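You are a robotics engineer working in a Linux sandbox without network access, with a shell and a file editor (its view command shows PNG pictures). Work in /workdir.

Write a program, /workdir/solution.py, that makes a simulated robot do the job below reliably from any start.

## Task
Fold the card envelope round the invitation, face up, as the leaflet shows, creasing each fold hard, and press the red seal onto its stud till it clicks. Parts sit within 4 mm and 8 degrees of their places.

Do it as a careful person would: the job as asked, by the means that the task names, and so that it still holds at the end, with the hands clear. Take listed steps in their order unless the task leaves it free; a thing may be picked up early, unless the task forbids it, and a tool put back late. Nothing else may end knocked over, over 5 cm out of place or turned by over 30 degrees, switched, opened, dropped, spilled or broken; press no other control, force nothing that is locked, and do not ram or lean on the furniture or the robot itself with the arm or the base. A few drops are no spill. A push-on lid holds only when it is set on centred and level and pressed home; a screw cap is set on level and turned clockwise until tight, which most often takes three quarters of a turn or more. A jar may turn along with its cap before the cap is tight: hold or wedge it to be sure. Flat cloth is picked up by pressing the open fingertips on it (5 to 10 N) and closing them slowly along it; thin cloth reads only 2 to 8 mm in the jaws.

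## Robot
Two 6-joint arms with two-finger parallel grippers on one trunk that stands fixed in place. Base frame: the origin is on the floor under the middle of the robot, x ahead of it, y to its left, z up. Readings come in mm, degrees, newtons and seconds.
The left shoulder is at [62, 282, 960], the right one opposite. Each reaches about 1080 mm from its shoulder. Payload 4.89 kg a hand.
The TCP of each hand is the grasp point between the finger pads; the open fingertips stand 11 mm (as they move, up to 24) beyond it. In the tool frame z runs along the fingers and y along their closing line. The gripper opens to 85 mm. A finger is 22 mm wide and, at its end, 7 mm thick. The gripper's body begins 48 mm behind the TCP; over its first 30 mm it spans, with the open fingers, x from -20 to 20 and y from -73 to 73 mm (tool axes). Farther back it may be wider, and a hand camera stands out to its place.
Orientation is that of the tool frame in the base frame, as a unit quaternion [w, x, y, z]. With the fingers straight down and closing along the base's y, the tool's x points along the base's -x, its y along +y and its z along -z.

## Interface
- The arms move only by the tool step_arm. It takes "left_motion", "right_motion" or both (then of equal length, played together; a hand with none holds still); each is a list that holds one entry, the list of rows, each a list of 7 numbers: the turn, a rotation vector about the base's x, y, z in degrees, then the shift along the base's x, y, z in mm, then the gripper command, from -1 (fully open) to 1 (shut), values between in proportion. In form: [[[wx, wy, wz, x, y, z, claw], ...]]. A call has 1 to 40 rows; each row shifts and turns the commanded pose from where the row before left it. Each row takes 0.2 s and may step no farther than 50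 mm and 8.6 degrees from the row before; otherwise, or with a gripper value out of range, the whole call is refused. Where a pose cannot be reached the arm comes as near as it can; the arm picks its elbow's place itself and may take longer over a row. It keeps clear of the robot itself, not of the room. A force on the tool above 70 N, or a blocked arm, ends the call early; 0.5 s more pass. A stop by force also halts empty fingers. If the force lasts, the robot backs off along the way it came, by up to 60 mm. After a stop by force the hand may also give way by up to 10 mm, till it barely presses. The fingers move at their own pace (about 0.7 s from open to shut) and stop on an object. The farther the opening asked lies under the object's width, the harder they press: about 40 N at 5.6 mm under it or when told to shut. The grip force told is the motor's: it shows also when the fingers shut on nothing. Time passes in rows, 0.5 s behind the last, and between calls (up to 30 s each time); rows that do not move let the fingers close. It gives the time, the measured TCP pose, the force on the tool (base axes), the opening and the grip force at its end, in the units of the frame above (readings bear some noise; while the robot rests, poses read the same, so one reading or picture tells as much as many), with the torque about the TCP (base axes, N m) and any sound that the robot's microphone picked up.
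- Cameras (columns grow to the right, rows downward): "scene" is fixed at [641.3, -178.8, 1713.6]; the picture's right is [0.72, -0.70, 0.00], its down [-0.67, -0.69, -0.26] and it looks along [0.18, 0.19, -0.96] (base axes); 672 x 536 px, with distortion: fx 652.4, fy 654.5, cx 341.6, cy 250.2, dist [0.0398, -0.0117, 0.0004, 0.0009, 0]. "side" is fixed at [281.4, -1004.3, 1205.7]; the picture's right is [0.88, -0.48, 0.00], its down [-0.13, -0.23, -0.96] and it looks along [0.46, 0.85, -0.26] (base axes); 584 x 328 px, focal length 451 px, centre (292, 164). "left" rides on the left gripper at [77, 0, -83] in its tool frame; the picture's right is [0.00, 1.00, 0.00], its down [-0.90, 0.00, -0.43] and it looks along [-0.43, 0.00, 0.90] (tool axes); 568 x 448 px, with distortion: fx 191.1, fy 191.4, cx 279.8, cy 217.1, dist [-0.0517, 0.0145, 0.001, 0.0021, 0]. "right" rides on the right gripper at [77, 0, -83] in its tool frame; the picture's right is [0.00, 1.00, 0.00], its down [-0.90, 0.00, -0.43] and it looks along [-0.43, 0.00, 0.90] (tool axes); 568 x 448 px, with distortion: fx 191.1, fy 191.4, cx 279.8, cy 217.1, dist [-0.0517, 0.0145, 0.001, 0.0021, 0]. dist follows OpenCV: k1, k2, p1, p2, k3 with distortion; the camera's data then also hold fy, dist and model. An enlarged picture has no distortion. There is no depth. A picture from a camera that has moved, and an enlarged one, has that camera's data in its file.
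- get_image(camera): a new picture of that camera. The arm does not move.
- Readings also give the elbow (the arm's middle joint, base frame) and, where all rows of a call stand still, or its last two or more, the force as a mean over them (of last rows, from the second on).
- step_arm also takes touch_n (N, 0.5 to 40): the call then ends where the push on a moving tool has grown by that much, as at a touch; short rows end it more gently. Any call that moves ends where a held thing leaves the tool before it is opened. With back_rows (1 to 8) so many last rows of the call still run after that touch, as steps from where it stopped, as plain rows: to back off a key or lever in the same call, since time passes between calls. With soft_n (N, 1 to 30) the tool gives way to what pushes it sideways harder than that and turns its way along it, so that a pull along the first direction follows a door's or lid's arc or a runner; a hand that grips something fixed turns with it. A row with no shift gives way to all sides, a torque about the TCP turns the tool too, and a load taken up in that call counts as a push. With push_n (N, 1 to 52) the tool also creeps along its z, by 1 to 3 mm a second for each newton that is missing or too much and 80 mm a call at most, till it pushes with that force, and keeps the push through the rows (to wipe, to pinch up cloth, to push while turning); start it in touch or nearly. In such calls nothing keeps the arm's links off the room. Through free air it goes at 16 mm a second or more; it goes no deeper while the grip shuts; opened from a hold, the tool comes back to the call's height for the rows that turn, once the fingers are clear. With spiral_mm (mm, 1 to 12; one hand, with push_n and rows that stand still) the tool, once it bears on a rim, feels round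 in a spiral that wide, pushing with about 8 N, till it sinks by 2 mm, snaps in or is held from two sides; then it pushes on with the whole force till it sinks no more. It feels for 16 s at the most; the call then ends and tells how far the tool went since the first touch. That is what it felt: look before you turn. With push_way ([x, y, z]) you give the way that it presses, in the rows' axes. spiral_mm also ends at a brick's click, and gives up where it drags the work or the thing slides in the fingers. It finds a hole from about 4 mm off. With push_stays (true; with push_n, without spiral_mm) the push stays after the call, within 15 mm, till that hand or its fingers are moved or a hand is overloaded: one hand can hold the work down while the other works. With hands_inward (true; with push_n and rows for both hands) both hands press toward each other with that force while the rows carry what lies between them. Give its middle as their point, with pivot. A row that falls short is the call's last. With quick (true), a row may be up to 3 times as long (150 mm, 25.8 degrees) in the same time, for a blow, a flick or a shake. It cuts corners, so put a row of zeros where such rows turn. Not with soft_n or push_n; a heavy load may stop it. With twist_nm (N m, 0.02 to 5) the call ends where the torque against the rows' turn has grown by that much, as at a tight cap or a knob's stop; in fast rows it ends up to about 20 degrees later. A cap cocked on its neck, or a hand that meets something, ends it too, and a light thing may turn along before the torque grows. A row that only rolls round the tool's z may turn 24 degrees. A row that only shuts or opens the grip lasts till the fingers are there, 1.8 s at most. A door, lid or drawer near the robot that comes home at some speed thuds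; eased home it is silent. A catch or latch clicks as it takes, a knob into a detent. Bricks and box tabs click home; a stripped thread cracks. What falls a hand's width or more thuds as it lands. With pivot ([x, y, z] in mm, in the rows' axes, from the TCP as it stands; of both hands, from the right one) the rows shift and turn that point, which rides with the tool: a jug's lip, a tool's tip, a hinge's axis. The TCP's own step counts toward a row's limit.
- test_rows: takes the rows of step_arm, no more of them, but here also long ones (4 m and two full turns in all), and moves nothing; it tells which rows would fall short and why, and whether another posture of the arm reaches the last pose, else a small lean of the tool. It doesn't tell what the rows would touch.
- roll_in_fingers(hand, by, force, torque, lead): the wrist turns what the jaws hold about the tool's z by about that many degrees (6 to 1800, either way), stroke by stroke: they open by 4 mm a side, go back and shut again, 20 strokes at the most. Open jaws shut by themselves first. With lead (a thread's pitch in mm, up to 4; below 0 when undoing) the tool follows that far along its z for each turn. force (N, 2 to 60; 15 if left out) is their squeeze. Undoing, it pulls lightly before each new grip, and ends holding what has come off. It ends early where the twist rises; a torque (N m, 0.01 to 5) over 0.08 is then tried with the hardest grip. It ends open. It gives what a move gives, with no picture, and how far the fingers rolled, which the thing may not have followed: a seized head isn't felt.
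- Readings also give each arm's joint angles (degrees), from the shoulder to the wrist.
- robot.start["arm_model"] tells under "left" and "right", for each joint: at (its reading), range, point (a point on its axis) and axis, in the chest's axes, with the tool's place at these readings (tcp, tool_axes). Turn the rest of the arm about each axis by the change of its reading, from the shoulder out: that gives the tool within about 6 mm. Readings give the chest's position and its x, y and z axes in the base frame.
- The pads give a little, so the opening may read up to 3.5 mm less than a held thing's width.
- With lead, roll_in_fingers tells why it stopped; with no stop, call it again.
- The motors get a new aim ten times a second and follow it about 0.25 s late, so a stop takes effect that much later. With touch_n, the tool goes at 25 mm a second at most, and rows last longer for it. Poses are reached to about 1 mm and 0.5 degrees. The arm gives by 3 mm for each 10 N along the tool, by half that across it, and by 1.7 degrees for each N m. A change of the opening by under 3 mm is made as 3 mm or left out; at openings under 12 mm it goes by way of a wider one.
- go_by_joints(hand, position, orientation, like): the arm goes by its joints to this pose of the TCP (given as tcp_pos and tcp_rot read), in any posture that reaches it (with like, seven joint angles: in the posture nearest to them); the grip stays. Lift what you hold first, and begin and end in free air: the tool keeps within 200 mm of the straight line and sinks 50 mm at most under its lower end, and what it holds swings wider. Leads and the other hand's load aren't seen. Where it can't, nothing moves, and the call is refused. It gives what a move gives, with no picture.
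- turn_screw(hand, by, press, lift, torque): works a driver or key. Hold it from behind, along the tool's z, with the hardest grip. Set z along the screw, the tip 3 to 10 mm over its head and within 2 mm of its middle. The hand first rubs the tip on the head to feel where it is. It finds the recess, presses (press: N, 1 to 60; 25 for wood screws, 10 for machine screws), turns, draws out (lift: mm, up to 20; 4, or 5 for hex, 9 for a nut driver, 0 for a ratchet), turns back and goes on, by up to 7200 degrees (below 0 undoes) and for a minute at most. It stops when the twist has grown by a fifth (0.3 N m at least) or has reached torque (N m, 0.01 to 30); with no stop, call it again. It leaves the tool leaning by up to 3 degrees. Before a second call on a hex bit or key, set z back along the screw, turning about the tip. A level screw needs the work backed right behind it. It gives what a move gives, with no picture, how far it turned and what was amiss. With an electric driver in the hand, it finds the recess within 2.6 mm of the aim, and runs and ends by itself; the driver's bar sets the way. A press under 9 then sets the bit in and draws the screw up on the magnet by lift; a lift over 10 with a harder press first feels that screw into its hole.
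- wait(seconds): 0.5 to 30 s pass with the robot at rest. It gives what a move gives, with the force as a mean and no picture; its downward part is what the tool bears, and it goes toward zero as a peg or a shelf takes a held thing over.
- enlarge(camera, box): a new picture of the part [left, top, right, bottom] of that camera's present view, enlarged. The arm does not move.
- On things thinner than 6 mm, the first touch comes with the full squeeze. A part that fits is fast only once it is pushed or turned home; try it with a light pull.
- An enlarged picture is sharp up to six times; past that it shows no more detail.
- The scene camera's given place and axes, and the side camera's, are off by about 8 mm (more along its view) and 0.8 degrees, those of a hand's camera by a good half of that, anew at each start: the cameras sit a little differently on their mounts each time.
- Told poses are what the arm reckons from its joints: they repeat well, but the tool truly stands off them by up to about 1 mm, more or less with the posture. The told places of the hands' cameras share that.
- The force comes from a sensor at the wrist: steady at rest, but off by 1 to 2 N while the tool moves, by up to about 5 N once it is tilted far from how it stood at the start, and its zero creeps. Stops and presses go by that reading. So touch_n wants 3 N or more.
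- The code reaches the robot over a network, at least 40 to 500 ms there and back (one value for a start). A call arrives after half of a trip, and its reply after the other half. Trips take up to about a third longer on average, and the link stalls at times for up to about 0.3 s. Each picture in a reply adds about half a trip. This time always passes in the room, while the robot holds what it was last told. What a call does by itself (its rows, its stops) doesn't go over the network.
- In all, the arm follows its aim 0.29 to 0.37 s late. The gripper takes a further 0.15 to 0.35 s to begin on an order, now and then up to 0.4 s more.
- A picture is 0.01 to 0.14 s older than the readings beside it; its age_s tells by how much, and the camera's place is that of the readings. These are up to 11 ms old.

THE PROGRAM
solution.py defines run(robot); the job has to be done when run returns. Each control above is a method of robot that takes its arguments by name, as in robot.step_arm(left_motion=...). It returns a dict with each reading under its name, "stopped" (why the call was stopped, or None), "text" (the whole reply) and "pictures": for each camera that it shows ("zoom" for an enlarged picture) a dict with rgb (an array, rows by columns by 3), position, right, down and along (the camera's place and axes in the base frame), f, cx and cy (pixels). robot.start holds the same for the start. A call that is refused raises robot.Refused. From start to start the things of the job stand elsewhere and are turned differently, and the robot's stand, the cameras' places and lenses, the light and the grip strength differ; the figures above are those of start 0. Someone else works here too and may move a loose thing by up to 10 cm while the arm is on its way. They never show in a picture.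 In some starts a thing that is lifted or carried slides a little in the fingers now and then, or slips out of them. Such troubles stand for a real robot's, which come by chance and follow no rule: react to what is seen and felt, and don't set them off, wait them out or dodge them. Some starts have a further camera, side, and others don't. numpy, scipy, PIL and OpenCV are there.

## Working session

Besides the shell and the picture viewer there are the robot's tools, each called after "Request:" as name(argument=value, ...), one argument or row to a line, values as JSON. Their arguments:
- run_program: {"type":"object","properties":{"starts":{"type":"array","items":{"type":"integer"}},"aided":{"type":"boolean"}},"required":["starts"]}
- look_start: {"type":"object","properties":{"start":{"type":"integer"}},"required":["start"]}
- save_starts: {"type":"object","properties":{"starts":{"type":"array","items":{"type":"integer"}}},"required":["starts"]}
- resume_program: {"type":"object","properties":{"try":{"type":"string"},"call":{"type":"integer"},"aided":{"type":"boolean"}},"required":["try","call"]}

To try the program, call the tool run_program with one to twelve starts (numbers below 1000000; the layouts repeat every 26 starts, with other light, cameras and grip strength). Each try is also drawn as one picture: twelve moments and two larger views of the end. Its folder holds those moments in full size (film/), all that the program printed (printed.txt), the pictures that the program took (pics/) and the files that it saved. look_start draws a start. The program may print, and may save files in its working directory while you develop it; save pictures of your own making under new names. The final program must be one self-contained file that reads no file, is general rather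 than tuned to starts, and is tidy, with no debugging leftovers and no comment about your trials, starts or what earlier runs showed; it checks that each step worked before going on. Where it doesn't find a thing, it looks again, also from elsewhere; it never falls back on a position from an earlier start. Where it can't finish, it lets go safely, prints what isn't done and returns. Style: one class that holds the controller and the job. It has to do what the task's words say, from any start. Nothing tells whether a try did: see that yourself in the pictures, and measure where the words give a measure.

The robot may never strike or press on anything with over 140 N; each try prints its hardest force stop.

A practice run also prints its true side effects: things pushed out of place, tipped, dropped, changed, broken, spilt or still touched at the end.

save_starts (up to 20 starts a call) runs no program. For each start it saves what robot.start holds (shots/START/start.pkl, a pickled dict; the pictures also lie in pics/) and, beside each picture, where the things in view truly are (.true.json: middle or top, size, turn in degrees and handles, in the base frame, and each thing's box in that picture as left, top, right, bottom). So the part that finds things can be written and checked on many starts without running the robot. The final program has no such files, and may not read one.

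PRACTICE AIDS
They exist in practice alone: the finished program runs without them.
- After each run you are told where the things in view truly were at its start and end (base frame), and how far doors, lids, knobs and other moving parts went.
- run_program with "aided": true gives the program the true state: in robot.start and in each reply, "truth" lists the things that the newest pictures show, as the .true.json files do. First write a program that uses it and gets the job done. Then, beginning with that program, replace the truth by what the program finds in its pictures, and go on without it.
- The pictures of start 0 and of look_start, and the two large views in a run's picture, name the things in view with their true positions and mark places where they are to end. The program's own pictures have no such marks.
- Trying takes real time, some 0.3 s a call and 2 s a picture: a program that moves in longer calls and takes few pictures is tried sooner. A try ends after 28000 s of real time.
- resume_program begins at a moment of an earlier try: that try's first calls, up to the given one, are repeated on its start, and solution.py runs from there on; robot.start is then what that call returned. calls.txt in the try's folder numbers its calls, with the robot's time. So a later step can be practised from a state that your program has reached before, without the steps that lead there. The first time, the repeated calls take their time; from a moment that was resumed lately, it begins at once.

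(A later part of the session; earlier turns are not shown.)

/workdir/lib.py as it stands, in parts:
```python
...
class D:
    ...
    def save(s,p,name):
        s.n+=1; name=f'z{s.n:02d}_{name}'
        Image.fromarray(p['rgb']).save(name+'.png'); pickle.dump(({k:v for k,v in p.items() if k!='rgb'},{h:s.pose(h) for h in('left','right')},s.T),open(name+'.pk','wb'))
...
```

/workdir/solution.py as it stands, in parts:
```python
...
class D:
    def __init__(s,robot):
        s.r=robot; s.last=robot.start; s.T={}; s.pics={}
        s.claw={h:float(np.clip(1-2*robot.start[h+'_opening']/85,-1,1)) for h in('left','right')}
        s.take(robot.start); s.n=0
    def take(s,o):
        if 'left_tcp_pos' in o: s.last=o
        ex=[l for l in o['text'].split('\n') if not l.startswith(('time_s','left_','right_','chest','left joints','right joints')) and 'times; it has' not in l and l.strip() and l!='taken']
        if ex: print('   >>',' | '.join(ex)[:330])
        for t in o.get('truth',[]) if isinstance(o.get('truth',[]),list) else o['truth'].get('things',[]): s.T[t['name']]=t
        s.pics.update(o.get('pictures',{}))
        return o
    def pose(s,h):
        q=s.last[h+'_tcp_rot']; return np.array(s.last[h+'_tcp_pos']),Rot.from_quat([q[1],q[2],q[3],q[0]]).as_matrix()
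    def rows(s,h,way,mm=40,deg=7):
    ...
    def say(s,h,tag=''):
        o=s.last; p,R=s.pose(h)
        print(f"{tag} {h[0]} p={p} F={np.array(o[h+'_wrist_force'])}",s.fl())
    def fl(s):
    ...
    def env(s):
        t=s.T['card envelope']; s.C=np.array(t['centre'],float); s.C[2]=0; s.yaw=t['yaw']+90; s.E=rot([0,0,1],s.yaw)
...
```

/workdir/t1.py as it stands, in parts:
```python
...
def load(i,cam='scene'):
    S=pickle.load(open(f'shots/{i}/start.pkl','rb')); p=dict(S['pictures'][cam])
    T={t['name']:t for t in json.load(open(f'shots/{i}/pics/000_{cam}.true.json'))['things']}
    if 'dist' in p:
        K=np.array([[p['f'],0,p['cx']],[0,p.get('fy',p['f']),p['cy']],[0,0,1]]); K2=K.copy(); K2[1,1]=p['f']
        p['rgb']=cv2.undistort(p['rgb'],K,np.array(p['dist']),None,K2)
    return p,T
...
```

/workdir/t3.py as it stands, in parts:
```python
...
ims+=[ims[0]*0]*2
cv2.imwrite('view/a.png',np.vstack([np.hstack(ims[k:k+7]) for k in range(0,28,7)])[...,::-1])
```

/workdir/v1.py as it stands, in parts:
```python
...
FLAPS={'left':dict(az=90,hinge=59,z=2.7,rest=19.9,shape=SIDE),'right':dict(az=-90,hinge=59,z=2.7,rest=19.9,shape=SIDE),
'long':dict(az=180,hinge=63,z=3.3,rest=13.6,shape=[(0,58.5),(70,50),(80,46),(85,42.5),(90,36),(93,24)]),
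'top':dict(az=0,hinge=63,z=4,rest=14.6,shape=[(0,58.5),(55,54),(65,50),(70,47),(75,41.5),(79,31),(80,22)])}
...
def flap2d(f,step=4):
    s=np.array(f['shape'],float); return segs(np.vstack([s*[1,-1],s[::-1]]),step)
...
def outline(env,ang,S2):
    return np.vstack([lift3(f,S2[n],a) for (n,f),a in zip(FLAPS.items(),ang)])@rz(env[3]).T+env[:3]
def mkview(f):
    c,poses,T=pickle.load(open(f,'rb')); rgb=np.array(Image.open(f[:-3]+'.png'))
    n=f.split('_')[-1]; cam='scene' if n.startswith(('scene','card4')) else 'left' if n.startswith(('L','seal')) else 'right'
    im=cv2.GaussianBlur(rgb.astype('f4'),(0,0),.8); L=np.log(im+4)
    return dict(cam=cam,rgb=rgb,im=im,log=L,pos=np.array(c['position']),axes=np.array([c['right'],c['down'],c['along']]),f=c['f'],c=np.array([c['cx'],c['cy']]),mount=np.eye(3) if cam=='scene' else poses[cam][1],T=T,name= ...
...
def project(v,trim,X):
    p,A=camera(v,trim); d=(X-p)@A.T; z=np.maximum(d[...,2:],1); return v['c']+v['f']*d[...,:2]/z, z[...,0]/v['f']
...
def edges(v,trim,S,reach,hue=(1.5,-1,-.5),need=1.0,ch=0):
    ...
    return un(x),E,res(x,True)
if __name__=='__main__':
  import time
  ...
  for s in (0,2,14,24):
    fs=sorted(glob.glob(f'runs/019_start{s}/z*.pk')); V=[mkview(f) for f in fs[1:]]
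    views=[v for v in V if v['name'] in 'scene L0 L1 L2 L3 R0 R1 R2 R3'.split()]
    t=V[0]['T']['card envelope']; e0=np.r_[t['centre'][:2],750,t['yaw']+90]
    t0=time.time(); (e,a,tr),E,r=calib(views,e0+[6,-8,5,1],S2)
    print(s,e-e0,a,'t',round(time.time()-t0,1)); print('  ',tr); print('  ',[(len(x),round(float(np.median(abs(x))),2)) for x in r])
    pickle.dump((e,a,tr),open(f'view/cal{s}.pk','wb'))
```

```bash
cd /workdir && cat > v2.py <<'EOF'
from v1 import *
S2={n:flap2d(f) for n,f in FLAPS.items()}
ims=[]
for s,name in ((0,'R2'),(2,'L0'),(14,'R2')):
    v=mkview(glob.glob(f'runs/019_start{s}/z*_{name}.pk')[0]); e,a,tr=pickle.load(open(f'view/cal{s}.pk','rb'))
    S=outline(e,a,S2); i,q,n=edges(v,tr,S,4); uv,_=project(v,tr,S.mean(1))
    im=np.ascontiguousarray(v['rgb'])
    for k,qq in zip(i,q): cv2.line(im,tuple(uv[k].astype(int)),tuple((uv[k]+10*(qq-uv[k])).astype(int)),(255,0,0))
    ims.append(im[:440]); print(v['poses'][v['cam']][0], pickle.load(open(glob.glob(f'runs/019_start{s}/z*_{name}.pk')[0],'rb'))[0])
Image.fromarray(np.hstack(ims)).save('view/a.png')
EOF
python3 v2.py
```

```text
[658.6  99.8 912. ] {'position': array([623.1,  22.8, 987.3]), 'right': array([-0.81, -0.19, -0.56]), 'down': array([-0.39,  0.88,  0.26]), 'along': array([ 0.45,  0.43, -0.78]), 'f': 274.7, 'cx': 288.8, 'cy': 343.6, 'age_s': 0.028}
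[806.2  77.5 958. ] {'position': array([ 792.8,  159.1, 1035.3]), 'right': array([0.99, 0.03, 0.16]), 'down': array([-0.06, -0.87,  0.48]), 'along': array([ 0.16, -0.49, -0.86]), 'f': 272.6, 'cx': 284.9, 'cy': 342.6, 'age_s': 0.026}
[664.5 126.  912.5] {'position': array([630.2,  47.8, 986.7]), 'right': array([-0.8 , -0.2 , -0.57]), 'down': array([-0.41,  0.87,  0.27]), 'along': array([ 0.44,  0.44, -0.78]), 'f': 273.3, 'cx': 284.2, 'cy': 342.9, 'age_s': 0.038}
```

View /workdir/view/a.png

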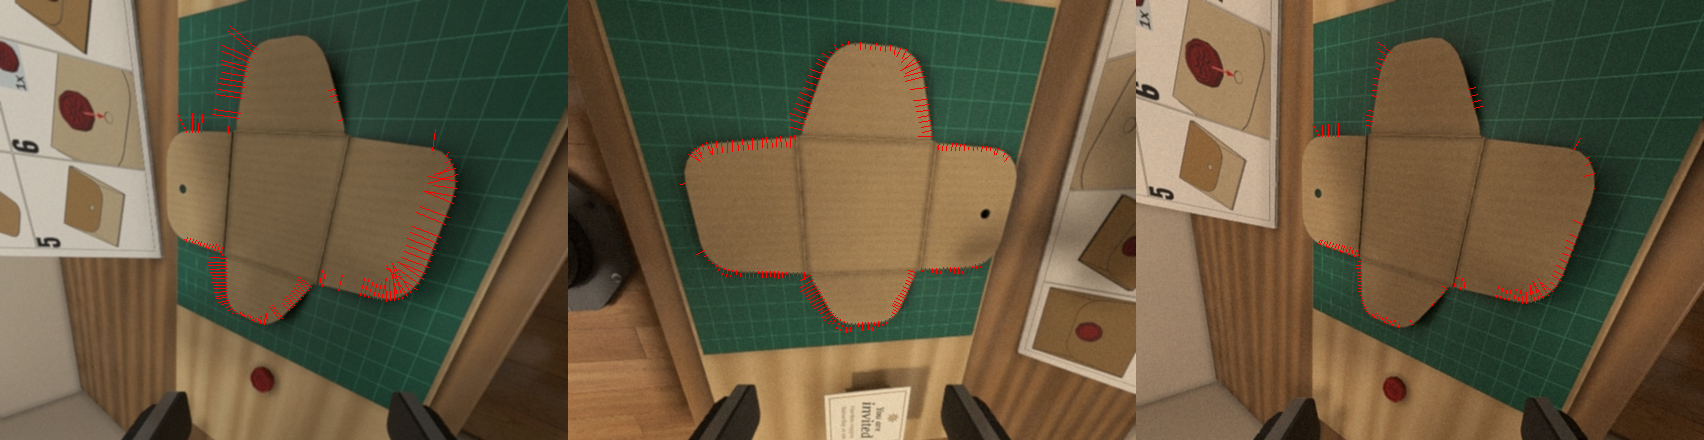

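```bash
cd /workdir && cat > v3.py <<'EOF'
from v1 import *
import v1
def calib2(views,env0,S2,zs=20,nuis=(.6,.12),fs=0.0001,angs=1.,trim=None):
    cams=['scene','left','right']; rest=np.array([f['rest'] for f in FLAPS.values()]); nv=len(views)
    x0=np.r_[env0,rest,np.zeros(18+3+6*nv)]
    sig=np.r_[30,30,zs,5,[angs]*4,[8,8,12,.6,.6,.6],[4,4,6,.35,.35,.35]*2,[fs]*3,np.concatenate([[.001]*6 if v['cam']=='scene' else [nuis[0]]*3+[nuis[1]]*3 for v in views])]
    if trim: x0[8:26]=np.concatenate([trim[c] for c in cams]); sig[8:26]=.001
    def vt(x,k):
        v=views[k]; c=cams.index(v['cam']); return dict(v,f=v['f']*(1+x[26+c])),{v['cam']:x[8+6*c:14+6*c]+x[29+6*k:35+6*k]}
    x=x0.copy()
    for reach in (30,15,6,3,2):
        S=outline(x[:4],x[4:8],S2); E=[edges(*vt(x,k),S,reach,need=.8) for k in range(nv)]
        def res(x,raw=False):
            P=outline(x[:4],x[4:8],S2).mean(1); out=[]
            for k,(i,q,n) in enumerate(E):
                uv,sc=project(*vt(x,k),P[i]); out.append(((q-uv)*n).sum(1)*sc)
            if raw: return out
            r=np.concatenate(out); c=max(.4,reach/5)
            return np.r_[np.sign(r)*np.sqrt(np.log1p((r/c)**2))*c/.7,(x-x0)/sig]
        x=least_squares(res,x,max_nfev=8,x_scale=np.minimum(sig,3)).x
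    return x,E,res(x,True),vt
if __name__=='__main__':
  S2={n:flap2d(f,2) for n,f in FLAPS.items()}; N=sum(len(s) for s in S2.values()); acc=[[] for _ in range(N)]
  for s in (0,2,14,24):
    fs=sorted(glob.glob(f'runs/019_start{s}/z*.pk')); V=[mkview(f) for f in fs[1:]]
    views=[v for v in V if v['name'] in 'scene L0 L1 L2 L3 R0 R1 R2 R3'.split()]
    t=V[0]['T']['card envelope']; e0=np.r_[t['centre'][:2],750,t['yaw']+90]
    for f in (.01,.0001):
        x,E,r,vt=calib2(views,e0,S2,fs=f)
        print(s,x[:4]-e0,x[4:8],'f%',x[26:29]*100,x[14:26]); print('  ',[(len(x),round(float(np.median(abs(x))),2)) for x in r])
    print(x[35:].reshape(-1,6))
    for k,(i,q,n) in enumerate(E):
        if views[k]['name'] in('scene','L0','R0'):
            for a,b in zip(i,r[k]): acc[a].append(b)
  k=0
  for n,S in S2.items():
    m=S.mean(1); t=S[:,1]-S[:,0]; t/=np.linalg.norm(t,axis=1,keepdims=True); o=np.c_[t[:,1],-t[:,0]]
    d=np.array([np.median(a) if len(a)>2 else np.nan for a in acc[k:k+len(S)]]); k+=len(S)
    np.save(f'view/shape_{n}.npy',m+o*d[:,None])
EOF
python3 v3.py
cat > t4.py <<'EOF'
import numpy as np,cv2
from v1 import FLAPS
im=np.full((640,1600,3),255,'u1')
for n,x0,c in (('left',0,(255,0,0)),('right',0,(0,0,255)),('long',400,(0,128,0)),('top',1050,(0,128,0))):
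    P=np.load(f'view/shape_{n}.npy'); P=P[~np.isnan(P[:,0])]
    S=np.array(FLAPS[n]['shape'],float); cv2.polylines(im,[(np.c_[x0+20+S[:,0]*6,620-S[:,1]*10]).astype('i4')],False,(150,150,150))
    for r,s in P: cv2.circle(im,(int(x0+20+r*6),int(620-abs(s)*10)),2,c,-1 if s>0 else 1)
cv2.imwrite('view/a.png',im)
EOF
python3 t4.py
```

```text
0 [ 0.98 -0.49 -2.52  0.03] [19.66 19.59 13.73 14.57] f% [0.25 0.11 0.26] [-4.73 -4.86 11.34  0.57  0.08  0.13 -2.49 -1.57  1.87 -0.15 -0.04 -0.28]
   [(399, 0.15), (384, 0.19), (315, 0.14), (373, 0.18), (372, 0.19), (376, 0.16), (324, 0.12), (372, 0.16), (379, 0.15)]
0 [ 0.96 -0.5  -2.51  0.02] [19.69 19.62 13.7  14.61] f% [0. 0. 0.] [-4.79 -4.87 11.51  0.57  0.07  0.14 -2.66 -1.61  2.32 -0.16 -0.06 -0.28]
   [(399, 0.15), (384, 0.19), (315, 0.14), (373, 0.18), (372, 0.19), (376, 0.16), (324, 0.13), (372, 0.16), (379, 0.15)]
[[-0.07  0.52 -0.19  0.11 -0.05  0.03]
 [-0.43 -0.29  0.62 -0.07  0.01 -0.02]
 [ 0.6  -0.29 -0.04 -0.04 -0.02 -0.03]
 [-0.2  -0.05 -0.27  0.07  0.07  0.04]
 [ 0.62 -0.38 -0.01  0.16 -0.06  0.03]
 [ 0.04 -0.44  0.61  0.11  0.07 -0.02]
 [-0.46  0.82 -0.4  -0.14 -0.1  -0.  ]
 [-0.26 -0.04 -0.17 -0.15  0.09 -0.04]]
2 [-0.82 -0.34 -0.42  0.09] [19.67 19.47 13.76 14.53] f% [0.56 0.25 0.15] [ 0.85 -0.02 -9.39 -0.    0.04 -0.13  0.43  0.32 -3.16  0.04 -0.39  0.18]
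   [(394, 0.15), (384, 0.18), (328, 0.13), (373, 0.17), (376, 0.2), (378, 0.17), (325, 0.15), (373, 0.18), (380, 0.16)]
2 [-0.86 -0.33 -0.37  0.08] [19.71 19.51 13.74 14.57] f% [0. 0. 0.] [ 0.67 -0.05 -8.99 -0.    0.03 -0.13  0.34  0.3  -2.92  0.03 -0.4   0.18]
   [(394, 0.16), (384, 0.17), (328, 0.13), (373, 0.16), (376, 0.2), (378, 0.18), (325, 0.15), (373, 0.17), (380, 0.15)]
[[ 0.37  0.61  0.16  0.08  0.01  0.01]
 [-0.38 -0.18  0.34 -0.08 -0.01 -0.02]
 [ 0.23 -0.5   0.14 -0.04 -0.07 -0.05]
 [-0.2   0.07 -0.73  0.04  0.08  0.05]
 [-0.02 -0.32 -0.23  0.16 -0.15  0.03]
 [ 0.27 -0.5   0.46  0.11  0.07  0.01]
 [ 0.06  0.66 -0.1  -0.12 -0.03 -0.02]
 [-0.3   0.16 -0.15 -0.14  0.07  0.01]]
14 [-0.23 -0.17 -1.83  0.23] [19.69 19.58 13.76 14.49] f% [0.62 0.39 0.19] [-10.19   1.63  13.82  -0.18  -0.14  -0.31  -2.97  -0.63   4.05  -0.1    0.56   0.17]
   [(393, 0.15), (361, 0.16), (307, 0.14), (372, 0.17), (369, 0.19), (377, 0.16), (324, 0.14), (369, 0.16), (377, 0.15)]
14 [-0.27 -0.17 -1.76  0.23] [19.72 19.62 13.73 14.56] f% [0. 0. 0.] [-10.38   1.56  14.39  -0.19  -0.18  -0.31  -3.09  -0.63   4.34  -0.1    0.54   0.17]
   [(393, 0.15), (361, 0.17), (307, 0.15), (372, 0.19), (369, 0.2), (377, 0.16), (324, 0.14), (369, 0.17), (377, 0.14)]
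[[-0.39  0.22 -0.23  0.14 -0.05  0.02]
 [-0.1  -0.16  0.63 -0.1   0.04 -0.01]
 [ 0.3   0.13 -0.08 -0.12 -0.05 -0.04]
 [-0.04 -0.15 -0.18  0.06  0.05 -0.  ]
 [ 0.51 -0.04 -0.09  0.09 -0.05  0.01]
 [-0.08 -0.08  0.53  0.06  0.04 -0.01]
 [-0.37  0.4  -0.24 -0.07 -0.05  0.04]
 [-0.12 -0.29 -0.15 -0.09  0.13 -0.02]]
24 [-1.4   0.26  0.36  0.09] [19.69 19.58 13.73 14.52] f% [ 0.31 -0.04  0.34] [-5.88 -3.53 -1.49  0.1  -0.02  0.13 -6.   -0.37  5.96  0.19 -0.42 -0.02]
   [(397, 0.15), (385, 0.18), (321, 0.14), (373, 0.19), (381, 0.19), (377, 0.18), (314, 0.14), (372, 0.18), (367, 0.16)]
24 [-1.39  0.24  0.33  0.08] [19.71 19.59 13.71 14.55] f% [ 0. -0.  0.] [-5.86 -3.53 -1.54  0.1  -0.02  0.15 -6.22 -0.41  6.56  0.18 -0.45 -0.01]
   [(397, 0.15), (385, 0.19), (321, 0.14), (373, 0.19), (381, 0.19), (377, 0.18), (313, 0.15), (372, 0.19), (367, 0.15)]
[[ 0.27  0.1  -0.05  0.14 -0.01  0.02]
 [ 0.03 -0.06  0.5  -0.09  0.03 -0.02]
 [-0.3   0.09 -0.23 -0.07 -0.1  -0.01]
 [-0.13 -0.21 -0.23  0.03  0.07  0.03]
 [ 0.08  0.22 -0.04  0.09 -0.21  0.01]
 [-0.26 -0.26  0.53  0.14  0.02  0.01]
 [ 0.24  0.08 -0.13 -0.05  0.   -0.03]
 [-0.2  -0.05 -0.29 -0.17  0.13  0.  ]]
```

View /workdir/view/a.png

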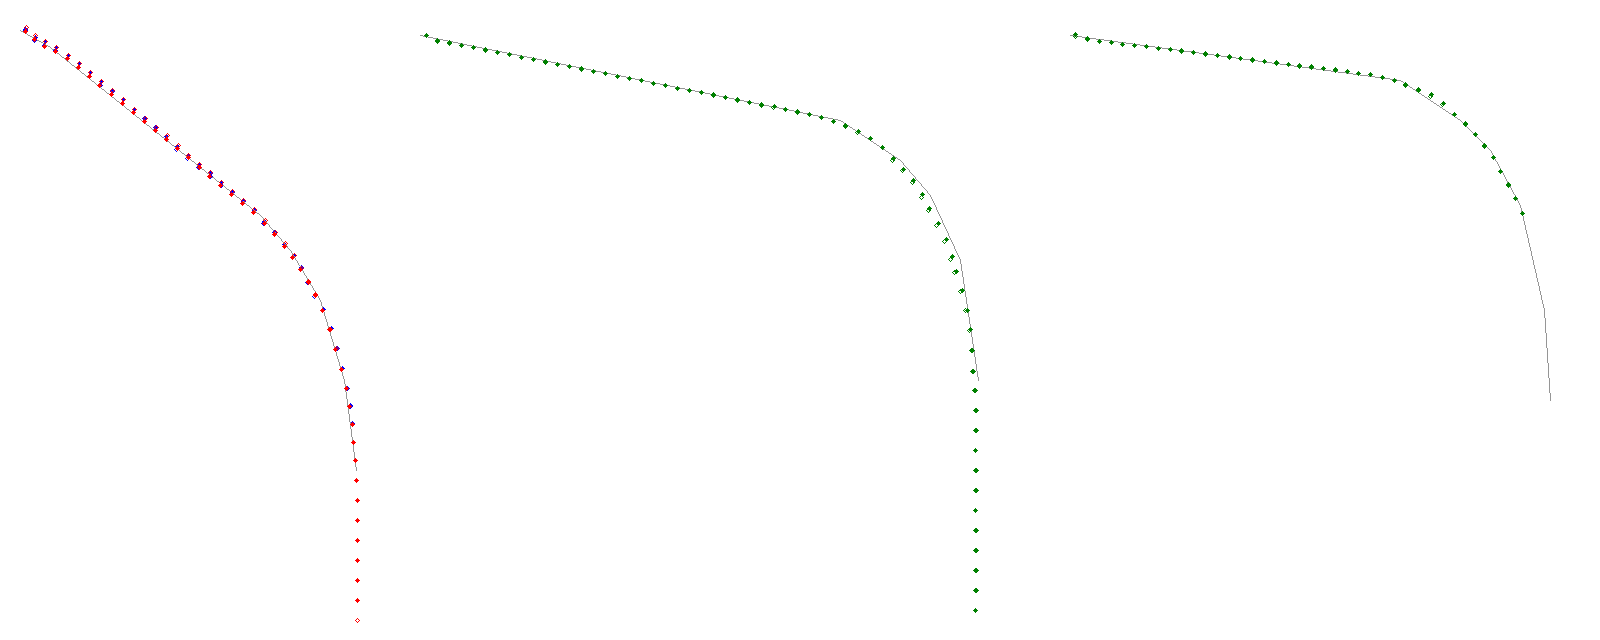

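```bash
cd /workdir && cat > main.py <<'EOF'
"""Fold a card envelope round an invitation and snap the seal onto its stud.

Lengths are in mm, angles in degrees, forces in N. A frame is (x, y, z, yaw) in the base frame.
The envelope's frame lies on the mat under the middle panel, x toward the flap with the hole.
A stance is (azimuth, lean, yaw): the fingers lean from straight down toward the azimuth.
"""
import cv2
import numpy as np
from numpy.lib.stride_tricks import sliding_window_view
from scipy.optimize import least_squares
from scipy.spatial.transform import Rotation

HANDS = ("left", "right")
OTHER = {"left": "right", "right": "left"}
DOWN = np.diag([-1.0, 1.0, -1.0])
UP = np.array([0.0, 0.0, 1.0])

# The parts. A flap's shape lists (distance from the fold, half width).
MAT_SIZE = (295.0, 335.0)
PANEL_THICK = 1.3
CARD_HALF = (54.0, 50.0)
CARD_THICK = 1.6
STAND_HEIGHT = 38.0
SEAL_WIDTH, SEAL_HEIGHT = 33.0, 11.0
STUD = (5.0, 0.0, 9.5)
SIDE_SHAPE = [(0, 59.2), (38, 42), (44, 38), (50, 31.5), (54, 24), (56, 15)]
FLAPS = {
    "left": dict(azimuth=90, hinge=59, height=2.7, rest=19.8, shape=SIDE_SHAPE),
    "right": dict(azimuth=-90, hinge=59, height=2.7, rest=19.8, shape=SIDE_SHAPE),
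    "long": dict(azimuth=180, hinge=63, height=3.3, rest=13.6,
                 shape=[(0, 58.3), (68, 50.2), (77, 47), (84, 41.5), (89, 34.5), (92.3, 25)]),
    "top": dict(azimuth=0, hinge=63, height=4.0, rest=14.6,
                shape=[(0, 58.5), (54, 54.2), (62, 51.7), (70, 47), (75, 41), (79, 31), (80, 22)]),
}

# How each flap is folded. The lower finger follows keys of (flap angle, distance from the fold,
# place along it) while the other hand pins the envelope. The flap then hides the spot `covers`.
FOLDS = {
    "left": dict(hand="left", stance=(-65, 40, 25), jaws=24,
                 keys=[(14, 47, 4), (50, 46, 4), (130, 40, 2), (165, 26, 0)],
                 pin=(0, -32, 3), pin_stance=(65, 40, -25), crease_stance=(-65, 40, 25), covers=(0, 14)),
    "right": dict(hand="right", stance=(60, 40, -30), jaws=24,
                  keys=[(14, 47, -4), (50, 46, -4), (130, 40, -2), (165, 26, 0)],
                  pin=(0, 44, 5), pin_stance=(-65, 40, 25), crease_stance=(65, 40, -25), covers=(0, -14)),
    "long": dict(hand="right", stance=(15, 45, 105), jaws=24,
                 keys=[(9, 84, 24), (45, 83, 24), (130, 77, 26), (168, 60, 28)],
                 pin=(48, 42, 5), pin_stance=(-80, 40, 10), crease_stance=(15, 45, 105), covers=(-30, 0)),
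    "top": dict(hand="left", stance=(-65, 55, 25), jaws=60,
                keys=[(9, 62, 49), (35, 58, 42), (110, 56, 42), (165, 50, 32)],
                pin=(-48, -30, 6), pin_stance=(65, 40, -25), crease_stance=(-55, 35, 35), covers=(42, 0)),
}
CREASE_FORCE = 35
PIN_FORCE = 12

# Fingertip places in the envelope's frame, with their stances.
STANDBY = {"left": ((-40, 195, 150), (-50, 20, 20)), "right": ((-80, -290, 170), (50, 25, -10))}
OVERHEAD = ((40, 40, 130), (-20, 17, 0))
SURVEY = {
    "left": [((0, 20, 190), (-20, 10, -90)), ((-110, 40, 160), (0, 35, 100)), ((-10, 110, 150), (-60, 35, 15))],
    "right": [((-90, -40, 170), (30, 30, -90)), ((-120, -20, 160), (0, 35, 100)), ((-10, -110, 150), (60, 35, -15))],
}

# What tells a part from its background: weights of log R, G, B, the least step of their sum
# across the part's edge, and the colour channel in which that edge is sharpest.
LOOKS = {"envelope": ((1.5, -1.0, -0.5), 0.7, 0), "card": ((0.0, 0.0, 1.0), 0.25, 2)}
SEAL_HUE = (1.0, -2.0, 1.0)
BRASS_HUE = (0.0, 1.0, -1.0)

# Expected errors of a camera's given pose: shift, then turn.
MOUNT_SPREAD = {"scene": [8, 8, 15, 0.6, 0.6, 0.6], "left": [4, 4, 6, 0.35, 0.35, 0.35],
                "right": [4, 4, 6, 0.35, 0.35, 0.35]}
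POSTURE_SPREAD = [0.6, 0.6, 0.6, 0.12, 0.12, 0.12]


class EnvelopeJob:
    """The arm controller, the vision and the steps of the job. A failed check raises RuntimeError."""

    def __init__(self, robot):
        self.robot = robot
        self.state = robot.start
        self.jaws = {hand: min(85.0, robot.start[hand + "_opening"]) for hand in HANDS}
        self.loaded = set()
        self.clicked = False
        self.trim = {name: np.zeros(6) for name in robot.start["pictures"]}
        self.lenses = {name: self.make_view(name, picture) for name, picture in robot.start["pictures"].items()}
        self.home = None
        self.env = None
        self.open_flaps = {name: flap["rest"] for name, flap in FLAPS.items()}
        self.folded = []

    # ---------------------------------------------------------------- geometry

    @staticmethod
    def turn(degrees):
        return Rotation.from_euler("z", degrees, degrees=True).as_matrix()

    def place(self, points, frame=None):
        """Points of a frame (the envelope's by default) in the base frame."""
        frame = self.env if frame is None else frame
        return np.asarray(points, float) @ self.turn(frame[3]).T + frame[:3]

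    def local(self, points, frame=None):
        frame = self.env if frame is None else frame
        return (np.asarray(points, float) - frame[:3]) @ self.turn(frame[3])

    def compose(self, angles):
        """Tool orientation from (tilt about x, tilt about y, yaw)."""
        return Rotation.from_rotvec([angles[0], angles[1], 0], degrees=True).as_matrix() @ self.turn(angles[2]) @ DOWN

    def decompose(self, rot):
        axis = np.cross(-UP, rot[:, 2])
        sine = np.linalg.norm(axis) + 1e-12
        tilt = axis[:2] / sine * np.degrees(np.arctan2(sine, -rot[2, 2]))
        rest = self.compose([*tilt, 0]) @ DOWN
        rest = rest.T @ rot @ DOWN
        return np.r_[tilt, np.degrees(np.arctan2(rest[1, 0], rest[0, 0]))]

    def orient(self, stance, frame=None):
        azimuth, lean, yaw = stance
        heading = (self.env if frame is None else frame)[3]
        return self.compose([*(self.turn(azimuth + heading) @ [0, -lean, 0])[:2], yaw + heading])

    @staticmethod
    def reach(jaws):
        """How far the fingertips stand beyond the TCP at this opening."""
        return float(np.interp(jaws, [0, 20, 40, 60, 85], [23.5, 22.6, 20.8, 17.6, 11]))

    def tip_at(self, point, stance, frame=None, jaws=0):
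        """The TCP pose that puts the middle of the fingertips at a point of a frame."""
        rot = self.orient(stance, frame)
        return self.place(point, frame) - self.reach(jaws) * rot[:, 2], rot

    @staticmethod
    def segments(corners, length=4.0):
        """Cut a line into short pieces. Outlines run with the part on their left, seen from above."""
        pieces = []
        for a, b in zip(corners[:-1], corners[1:]):
            points = np.linspace(a, b, max(1, round(np.linalg.norm(np.subtract(b, a)) / length)) + 1)
            pieces += zip(points[:-1], points[1:])
        return np.array(pieces)

    # ---------------------------------------------------------------- arms

    def pose(self, hand):
        w, x, y, z = self.state[hand + "_tcp_rot"]
        return np.array(self.state[hand + "_tcp_pos"], float), Rotation.from_quat([x, y, z, w]).as_matrix()

    def force(self, hand):
        return np.array(self.state.get(hand + "_mean force", self.state[hand + "_wrist_force"]), float)

    def send(self, hand, rows, **options):
        """Play rows of (turn, shift) with the present jaw opening; tell whether a touch ended them."""
        claw = 1 - 2 * self.jaws[hand] / 85
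        rows = [[*map(float, row), float(claw)] for row in rows]
        for first in range(0, len(rows), 40):
            self.state = self.robot.step_arm(**{hand + "_motion": [rows[first:first + 40]]}, **options)
            text, stopped = self.state["text"], self.state["stopped"]
            self.clicked |= any(line.startswith("heard") and ("snap" in line or "click" in line)
                                for line in text.splitlines())
            if "out of reach" in text:
                raise RuntimeError(f"the {hand} hand cannot reach its place")
            if stopped and "touch_n" in options:
                return True
            if stopped:
                raise RuntimeError(f"the {hand} hand was stopped: {stopped}")
        return False

    def move(self, hand, *poses, step=45.0, jaws=None, **options):
        """Go through TCP poses in straight lines and come to rest."""
        if hand in self.loaded:
            self.lift(hand)
        if jaws is not None:
            self.jaws[hand] = jaws
        position, rot = self.pose(hand)
        rows = []
        for goal, goal_rot in poses:
            a, b = self.decompose(rot), self.decompose(goal_rot)
            count = int(max(np.linalg.norm(goal - position) / step,
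                            (np.linalg.norm((b - a)[:2]) + abs(b - a)[2]) / 8)) + 1
            for angles in np.linspace(a, b, count + 1)[1:]:
                new = self.compose(angles)
                rows.append([*Rotation.from_matrix(new @ rot.T).as_rotvec(degrees=True), *(goal - position) / count])
                rot = new
            position = goal
        return self.send(hand, rows + [[0] * 6], **options)

    def settle(self, hand, pose):
        """Take out what is left of a move's error."""
        for _ in range(3):
            if np.linalg.norm(self.pose(hand)[0] - pose[0]) > 0.4:
                self.move(hand, pose, step=8)

    def lift(self, hand, height=45.0):
        self.loaded.discard(hand)
        self.send(hand, [[0, 0, 0, 0, 0, height / 5]] * 5)

    def grip(self, hand, jaws):
        self.jaws[hand] = jaws
        self.send(hand, [[0] * 6])
        return self.state[hand + "_opening"]

    def push(self, hand, force, rows=([0] * 6,) * 5, **options):
        self.loaded.add(hand)
        self.send(hand, rows, push_n=force, push_way=[0, 0, -1], **options)

    def press(self, hand, force, **options):
        """Push down from where the hand is until the force is there."""
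        for _ in range(4):
            self.push(hand, force, **options)
            if self.state[hand + "_wrist_force"][2] > 0.9 * force - 2:
                return
        raise RuntimeError(f"the {hand} hand meets nothing to press on")

    def hover(self, hand, point, stance, height=30.0):
        self.move(hand, self.tip_at(np.add(point, height * UP), stance), jaws=0)

    def press_at(self, hand, point, stance, force, **options):
        """Press the shut fingertips on a point of the envelope's frame."""
        self.hover(hand, point, stance)
        self.move(hand, self.tip_at(np.add(point, 7 * UP), stance), step=12)
        self.press(hand, force, **options)

    def go_standby(self, *hands):
        for hand in hands:
            if hand in self.loaded:
                self.lift(hand)
            position, rot = self.pose(hand)
            position[2] = max(position[2], self.home[2] + 110)
            self.move(hand, (position, rot), self.tip_at(*STANDBY[hand], self.home))

    # ---------------------------------------------------------------- cameras

    def make_view(self, name, picture):
        """A picture with its camera, whose pose is held in the frame of what carries it."""
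        origin, mount = self.pose(name) if name in HANDS else (np.zeros(3), np.eye(3))
        axes = np.array([picture["right"], picture["down"], picture["along"]], float)
        smooth = cv2.GaussianBlur(picture["rgb"].astype(np.float32), (0, 0), 0.8)
        return dict(name=name, origin=origin, mount=mount, eye=(picture["position"] - origin) @ mount,
                    axes=axes @ mount, f=picture["f"], centre=np.array([picture["cx"], picture["cy"]]),
                    rgb=smooth, log=np.log(smooth + 4))

    def camera(self, view, extra=0.0):
        """Place and axes of a view's camera, corrected by the calibration."""
        trim = self.trim[view["name"]] + extra
        axes = view["axes"] @ Rotation.from_rotvec(trim[3:], degrees=True).as_matrix().T
        return view["origin"] + view["mount"] @ (view["eye"] + trim[:3]), axes @ view["mount"].T

    def project(self, view, points, extra=0.0):
        """Pixels of points, and how many mm a pixel spans there."""
        eye, axes = self.camera(view, extra)
        seen = (points - eye) @ axes.T
        scale = np.maximum(seen[..., 2], 1.0) / view["f"]
        return view["centre"] + seen[..., :2] / scale[..., None], scale

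    def rays(self, view, pixels):
        eye, axes = self.camera(view)
        return eye, ((pixels - view["centre"]) / view["f"]) @ axes[:2] + axes[2]

    def on_level(self, view, pixels, height):
        eye, rays = self.rays(view, pixels)
        return eye + rays * ((height - eye[2]) / np.minimum(rays[..., 2:], -1e-3))

    @staticmethod
    def sample(image, pixels):
        return cv2.remap(image, pixels.astype(np.float32), None, cv2.INTER_LINEAR,
                         borderMode=cv2.BORDER_CONSTANT, borderValue=np.nan)

    def look(self, name, point=None, radius=0.0):
        """An enlarged picture of what lies round a point, or of the camera's whole view."""
        lens = dict(self.lenses[name])
        if name in HANDS:
            lens["origin"], lens["mount"] = self.pose(name)
        size = np.array(lens["rgb"].shape[1::-1])
        low, high = np.zeros(2), size
        if point is not None:
            ring = [self.turn(angle) @ [radius, 0, 0] for angle in range(0, 360, 20)]
            pixels = np.clip(self.project(lens, np.add(ring, point))[0], 0, size)
            half = np.clip((np.ptp(pixels, axis=0) / size).max(), 0.1, 1) * size / 2
            middle = np.clip((pixels.min(0) + pixels.max(0)) / 2, half, size - half)
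            low, high = middle - half, middle + half
        self.state = self.robot.enlarge(camera=name, box=[int(round(v)) for v in (*low, *high)])
        return self.make_view(name, self.state["pictures"]["zoom"])

    def edges(self, view, outline, part, span, extra):
        """Find the part's edge across each piece of an outline: piece numbers, pixels and normals."""
        weights, least, channel = LOOKS[part]
        ends, scale = self.project(view, outline, extra)
        along = ends[:, 1] - ends[:, 0]
        along /= np.linalg.norm(along, axis=1, keepdims=True) + 1e-9
        normal = np.c_[-along[:, 1], along[:, 0]]
        pitch = max(1.0, 0.5 / np.median(scale))
        count = int(span / np.median(scale) / pitch) + 1
        pixels = ends.mean(1)[:, None] + pitch * np.arange(-count - 6, count + 7)[:, None] * normal[:, None]
        hue, level = (sliding_window_view(
            np.mean([self.sample(image, pixels + k * pitch * along[:, None]) for k in (-1.5, 0, 1.5)], 0), 13, 1)
            for image in (view["log"] @ np.float32(weights), view["rgb"][..., channel].copy()))
        step = np.median(hue[..., :4], -1) - hue[..., 9:].max(-1)
        brighter = level[..., 3] > 1.25 * level[..., 9]
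        score = np.where((step > least) & brighter, level[..., 5] - level[..., 7], 0)
        pieces = np.flatnonzero(score.max(1) > 0)
        best = score[pieces].argmax(1)
        slope = np.maximum(-np.diff(level[pieces, best, 3:10]), 0) ** 2
        offset = pitch * (best - count + slope @ np.arange(-2.5, 3) / slope.sum(1))
        return pieces, ends.mean(1)[pieces] + offset[:, None] * normal[pieces], normal[pieces]

    def fit(self, views, part, shape, guess, spread, spans=(8, 4, 2), calibrate=False):
        """Fit shape(values, eye) to a part's edges; give the values and, per view, the pieces found.

        Each hand view may shift a little by itself. With calibrate, the cameras' mounts are fitted too.
        """
        count = len(guess)
        owners = [view["name"] for view in views]
        groups = [([k], POSTURE_SPREAD) for k, name in enumerate(owners) if name in HANDS]
        mounts = sorted(set(owners)) if calibrate else []
        groups += [([k for k, owner in enumerate(owners) if owner == name], MOUNT_SPREAD[name]) for name in mounts]
        share = np.array([[k in members for members, _ in groups] for k in range(len(views))], float)
        scale = np.concatenate([spread, *(widths for _, widths in groups)])
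        eyes = [self.camera(view)[0] for view in views]

        def unpack(x):
            x = x * scale
            return guess + x[:count], share @ x[count:].reshape(-1, 6)

        def misses(x, found):
            values, extras = unpack(x)
            out = []
            for view, eye, extra, (pieces, pixels, normals) in zip(views, eyes, extras, found):
                expected, size = self.project(view, shape(values, eye)[pieces].mean(1), extra)
                out.append(((pixels - expected) * normals).sum(1) * size)
            return out

        def cost(x, found, soft):
            miss = np.concatenate(misses(x, found))
            return np.r_[np.sign(miss) * np.sqrt(np.log1p((miss / soft) ** 2)) * soft / 0.7, x]

        x = np.zeros(len(scale))
        for span in spans:
            values, extras = unpack(x)
            found = [self.edges(view, shape(values, eye), part, span, extra)
                     for view, eye, extra in zip(views, eyes, extras)]
            x = least_squares(cost, x, args=(found, max(0.5, span / 4)), max_nfev=8).x
        for name, trim in zip(mounts[::-1], (x * scale)[count:].reshape(-1, 6)[::-1]):
            self.trim[name] = self.trim[name] + trim
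        values = unpack(x)[0]
        hits = np.zeros((len(views), len(shape(values, eyes[0]))), bool)
        for row, (pieces, _, _), miss in zip(hits, found, misses(x, found)):
            row[pieces[np.abs(miss) < 1.2]] = True
        return values, hits

    def search(self, views, part, corners, around, half, turns):
        """The frame near a given one in which a flat polygon best matches the part's colour."""
        pitch = 2.5
        line = np.arange(-half, half + 1, pitch)
        grid = np.stack([*np.meshgrid(line, line), np.zeros((len(line),) * 2)], -1)
        layers = []
        for view in views:
            layer = self.sample(view["log"] @ np.float32(LOOKS[part][0]), self.project(view, self.place(grid, around))[0])
            known = np.isfinite(layer)
            layers.append(np.where(known, layer - np.median(layer[known]), 0) if known.any() else np.zeros_like(layer))
        evidence = np.mean(layers, 0).astype(np.float32)
        radius = int(np.linalg.norm(corners[:, :2], axis=1).max() / pitch) + 6
        results = []
        for angle in turns:
            body = np.zeros((2 * radius + 1,) * 2, np.float32)
            cv2.fillPoly(body, [np.int32(np.round((corners @ self.turn(angle).T)[:, :2] / pitch + radius))], 1.0)
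            response = cv2.filter2D(evidence, -1, body - cv2.GaussianBlur(body, (0, 0), 2.5),
                                    borderType=cv2.BORDER_REPLICATE)
            _, score, _, (column, row) = cv2.minMaxLoc(response)
            results.append((score, *self.place(grid[row, column], around), around[3] + angle))
        return np.array(max(results)[1:])

    @staticmethod
    def blobs(mask):
        """Pixels of the filled patches of a mask, the largest first."""
        mask = cv2.morphologyEx(mask.astype(np.uint8), cv2.MORPH_OPEN, np.ones((3, 3)))
        count, labels = cv2.connectedComponents(cv2.dilate(mask, np.ones((7, 7))))
        patches = [cv2.convexHull(cv2.findNonZero(mask * (labels == k)))[:, 0].astype(np.float32)
                   for k in range(1, count)]
        return sorted(patches, key=cv2.contourArea, reverse=True)

    # ---------------------------------------------------------------- finding the envelope

    def envelope_outline(self, frame, angles, eye):
        """Edges of the open flaps at these angles, and of the folds made, as seen from an eye."""
        parts = []
        for name, angle in zip(self.open_flaps, angles):
            flap = FLAPS[name]
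            if "rim" not in flap:
                side = np.array(flap["shape"], float)
                flap["rim"] = self.segments(np.vstack([side * [1, -1], side[::-1]]))
            cos, sin = np.cos(np.radians(angle)), np.sin(np.radians(angle))
            out, along, under = flap["rim"][..., 0], flap["rim"][..., 1], flap["height"] - PANEL_THICK
            points = np.stack([flap["hinge"] + out * cos + under * sin, along,
                               flap["height"] + out * sin - under * cos], -1)
            parts.append(points @ self.turn(flap["azimuth"]).T)
        for name in self.folded:
            flap = FLAPS[name]
            outside = (self.local(eye, frame) @ self.turn(flap["azimuth"]))[0] > flap["hinge"]
            height = 0.5 if outside else 2 * flap["height"]
            along = np.arange(-52.0, 52.0, 4.0)[:, None] + [0, 4]
            points = np.stack([np.full_like(along, flap["hinge"]), along, np.full_like(along, height)], -1)
            parts.append(points @ self.turn(flap["azimuth"]).T)
        return self.place(np.vstack(parts), frame)

    def fit_envelope(self, views, guess, spans=(8, 4, 2), height_spread=0.01, calibrate=False):
        angles = list(self.open_flaps.values())
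        values, hits = self.fit(views, "envelope", lambda v, eye: self.envelope_outline(v[:4], v[4:], eye),
                                np.r_[guess, angles], [30, 30, height_spread, 10] + [1.0] * len(angles),
                                spans, calibrate)
        return values[:4], hits

    def search_envelope(self, views, around):
        corners = []
        for name in ("top", "left", "long", "right"):
            flap = FLAPS[name]
            side = np.array(flap["shape"] if name in self.open_flaps else flap["shape"][:1], float)
            rim = np.vstack([side * [1, -1], side[::-1]]) * [0.96, 1] + [flap["hinge"], 0]
            corners.append(np.c_[rim, np.zeros(len(rim))] @ self.turn(flap["azimuth"]).T)
        raised = np.r_[8 * UP, 0]
        return self.search(views, "envelope", np.vstack(corners), around + raised, 260, range(-45, 46, 5)) - raised

    def find_mat(self, view):
        """The frame of the green mat; its known size gives its distance."""
        red, green, blue = np.moveaxis(view["log"], -1, 0)
        eye = self.camera(view)[0]
        for hull in self.blobs((green - red > 0.25) & (green > blue))[:3]:
            flat = self.on_level(view, hull, eye[2] - 1000)
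            middle, sides, angle = cv2.minAreaRect(flat[:, :2].astype(np.float32))
            ratios = np.array(MAT_SIZE) / np.maximum(sorted(sides), 1)
            if abs(ratios[0] / ratios[1] - 1) < 0.04 and ratios[0] < 2.5:
                centre = eye + (np.r_[middle, eye[2] - 1000] - eye) * ratios.mean()
                return np.r_[centre, (angle + 45) % 90 - 45]
        return None

    def first_sight(self):
        """Find the envelope roughly, drawing the hands back if they hide the mat."""
        for _ in range(3):
            for name in sorted(self.lenses, key=lambda camera: camera != "scene"):
                view = self.look(name)
                mat = self.find_mat(view)
                if mat is not None:
                    return self.search_envelope([view], mat)
            for hand in HANDS:
                position, rot = self.pose(hand)
                self.move(hand, (position + [-70, 0, 30], rot), jaws=85)
        raise RuntimeError("the mat is not in sight")

    def survey(self):
        """Calibrate the cameras on the open envelope and feel for the height of the mat."""
        self.trim = {name: np.zeros(6) for name in self.trim}
        self.home = self.env = self.first_sight()
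        self.go_standby(*HANDS)
        views = [self.look("scene", self.env[:3], 210)]
        for hand in ("right", "left"):
            for point, stance in SURVEY[hand]:
                self.move(hand, self.tip_at(point, stance), jaws=85)
                views.append(self.look(hand, self.env[:3], 200))
            self.go_standby(hand)
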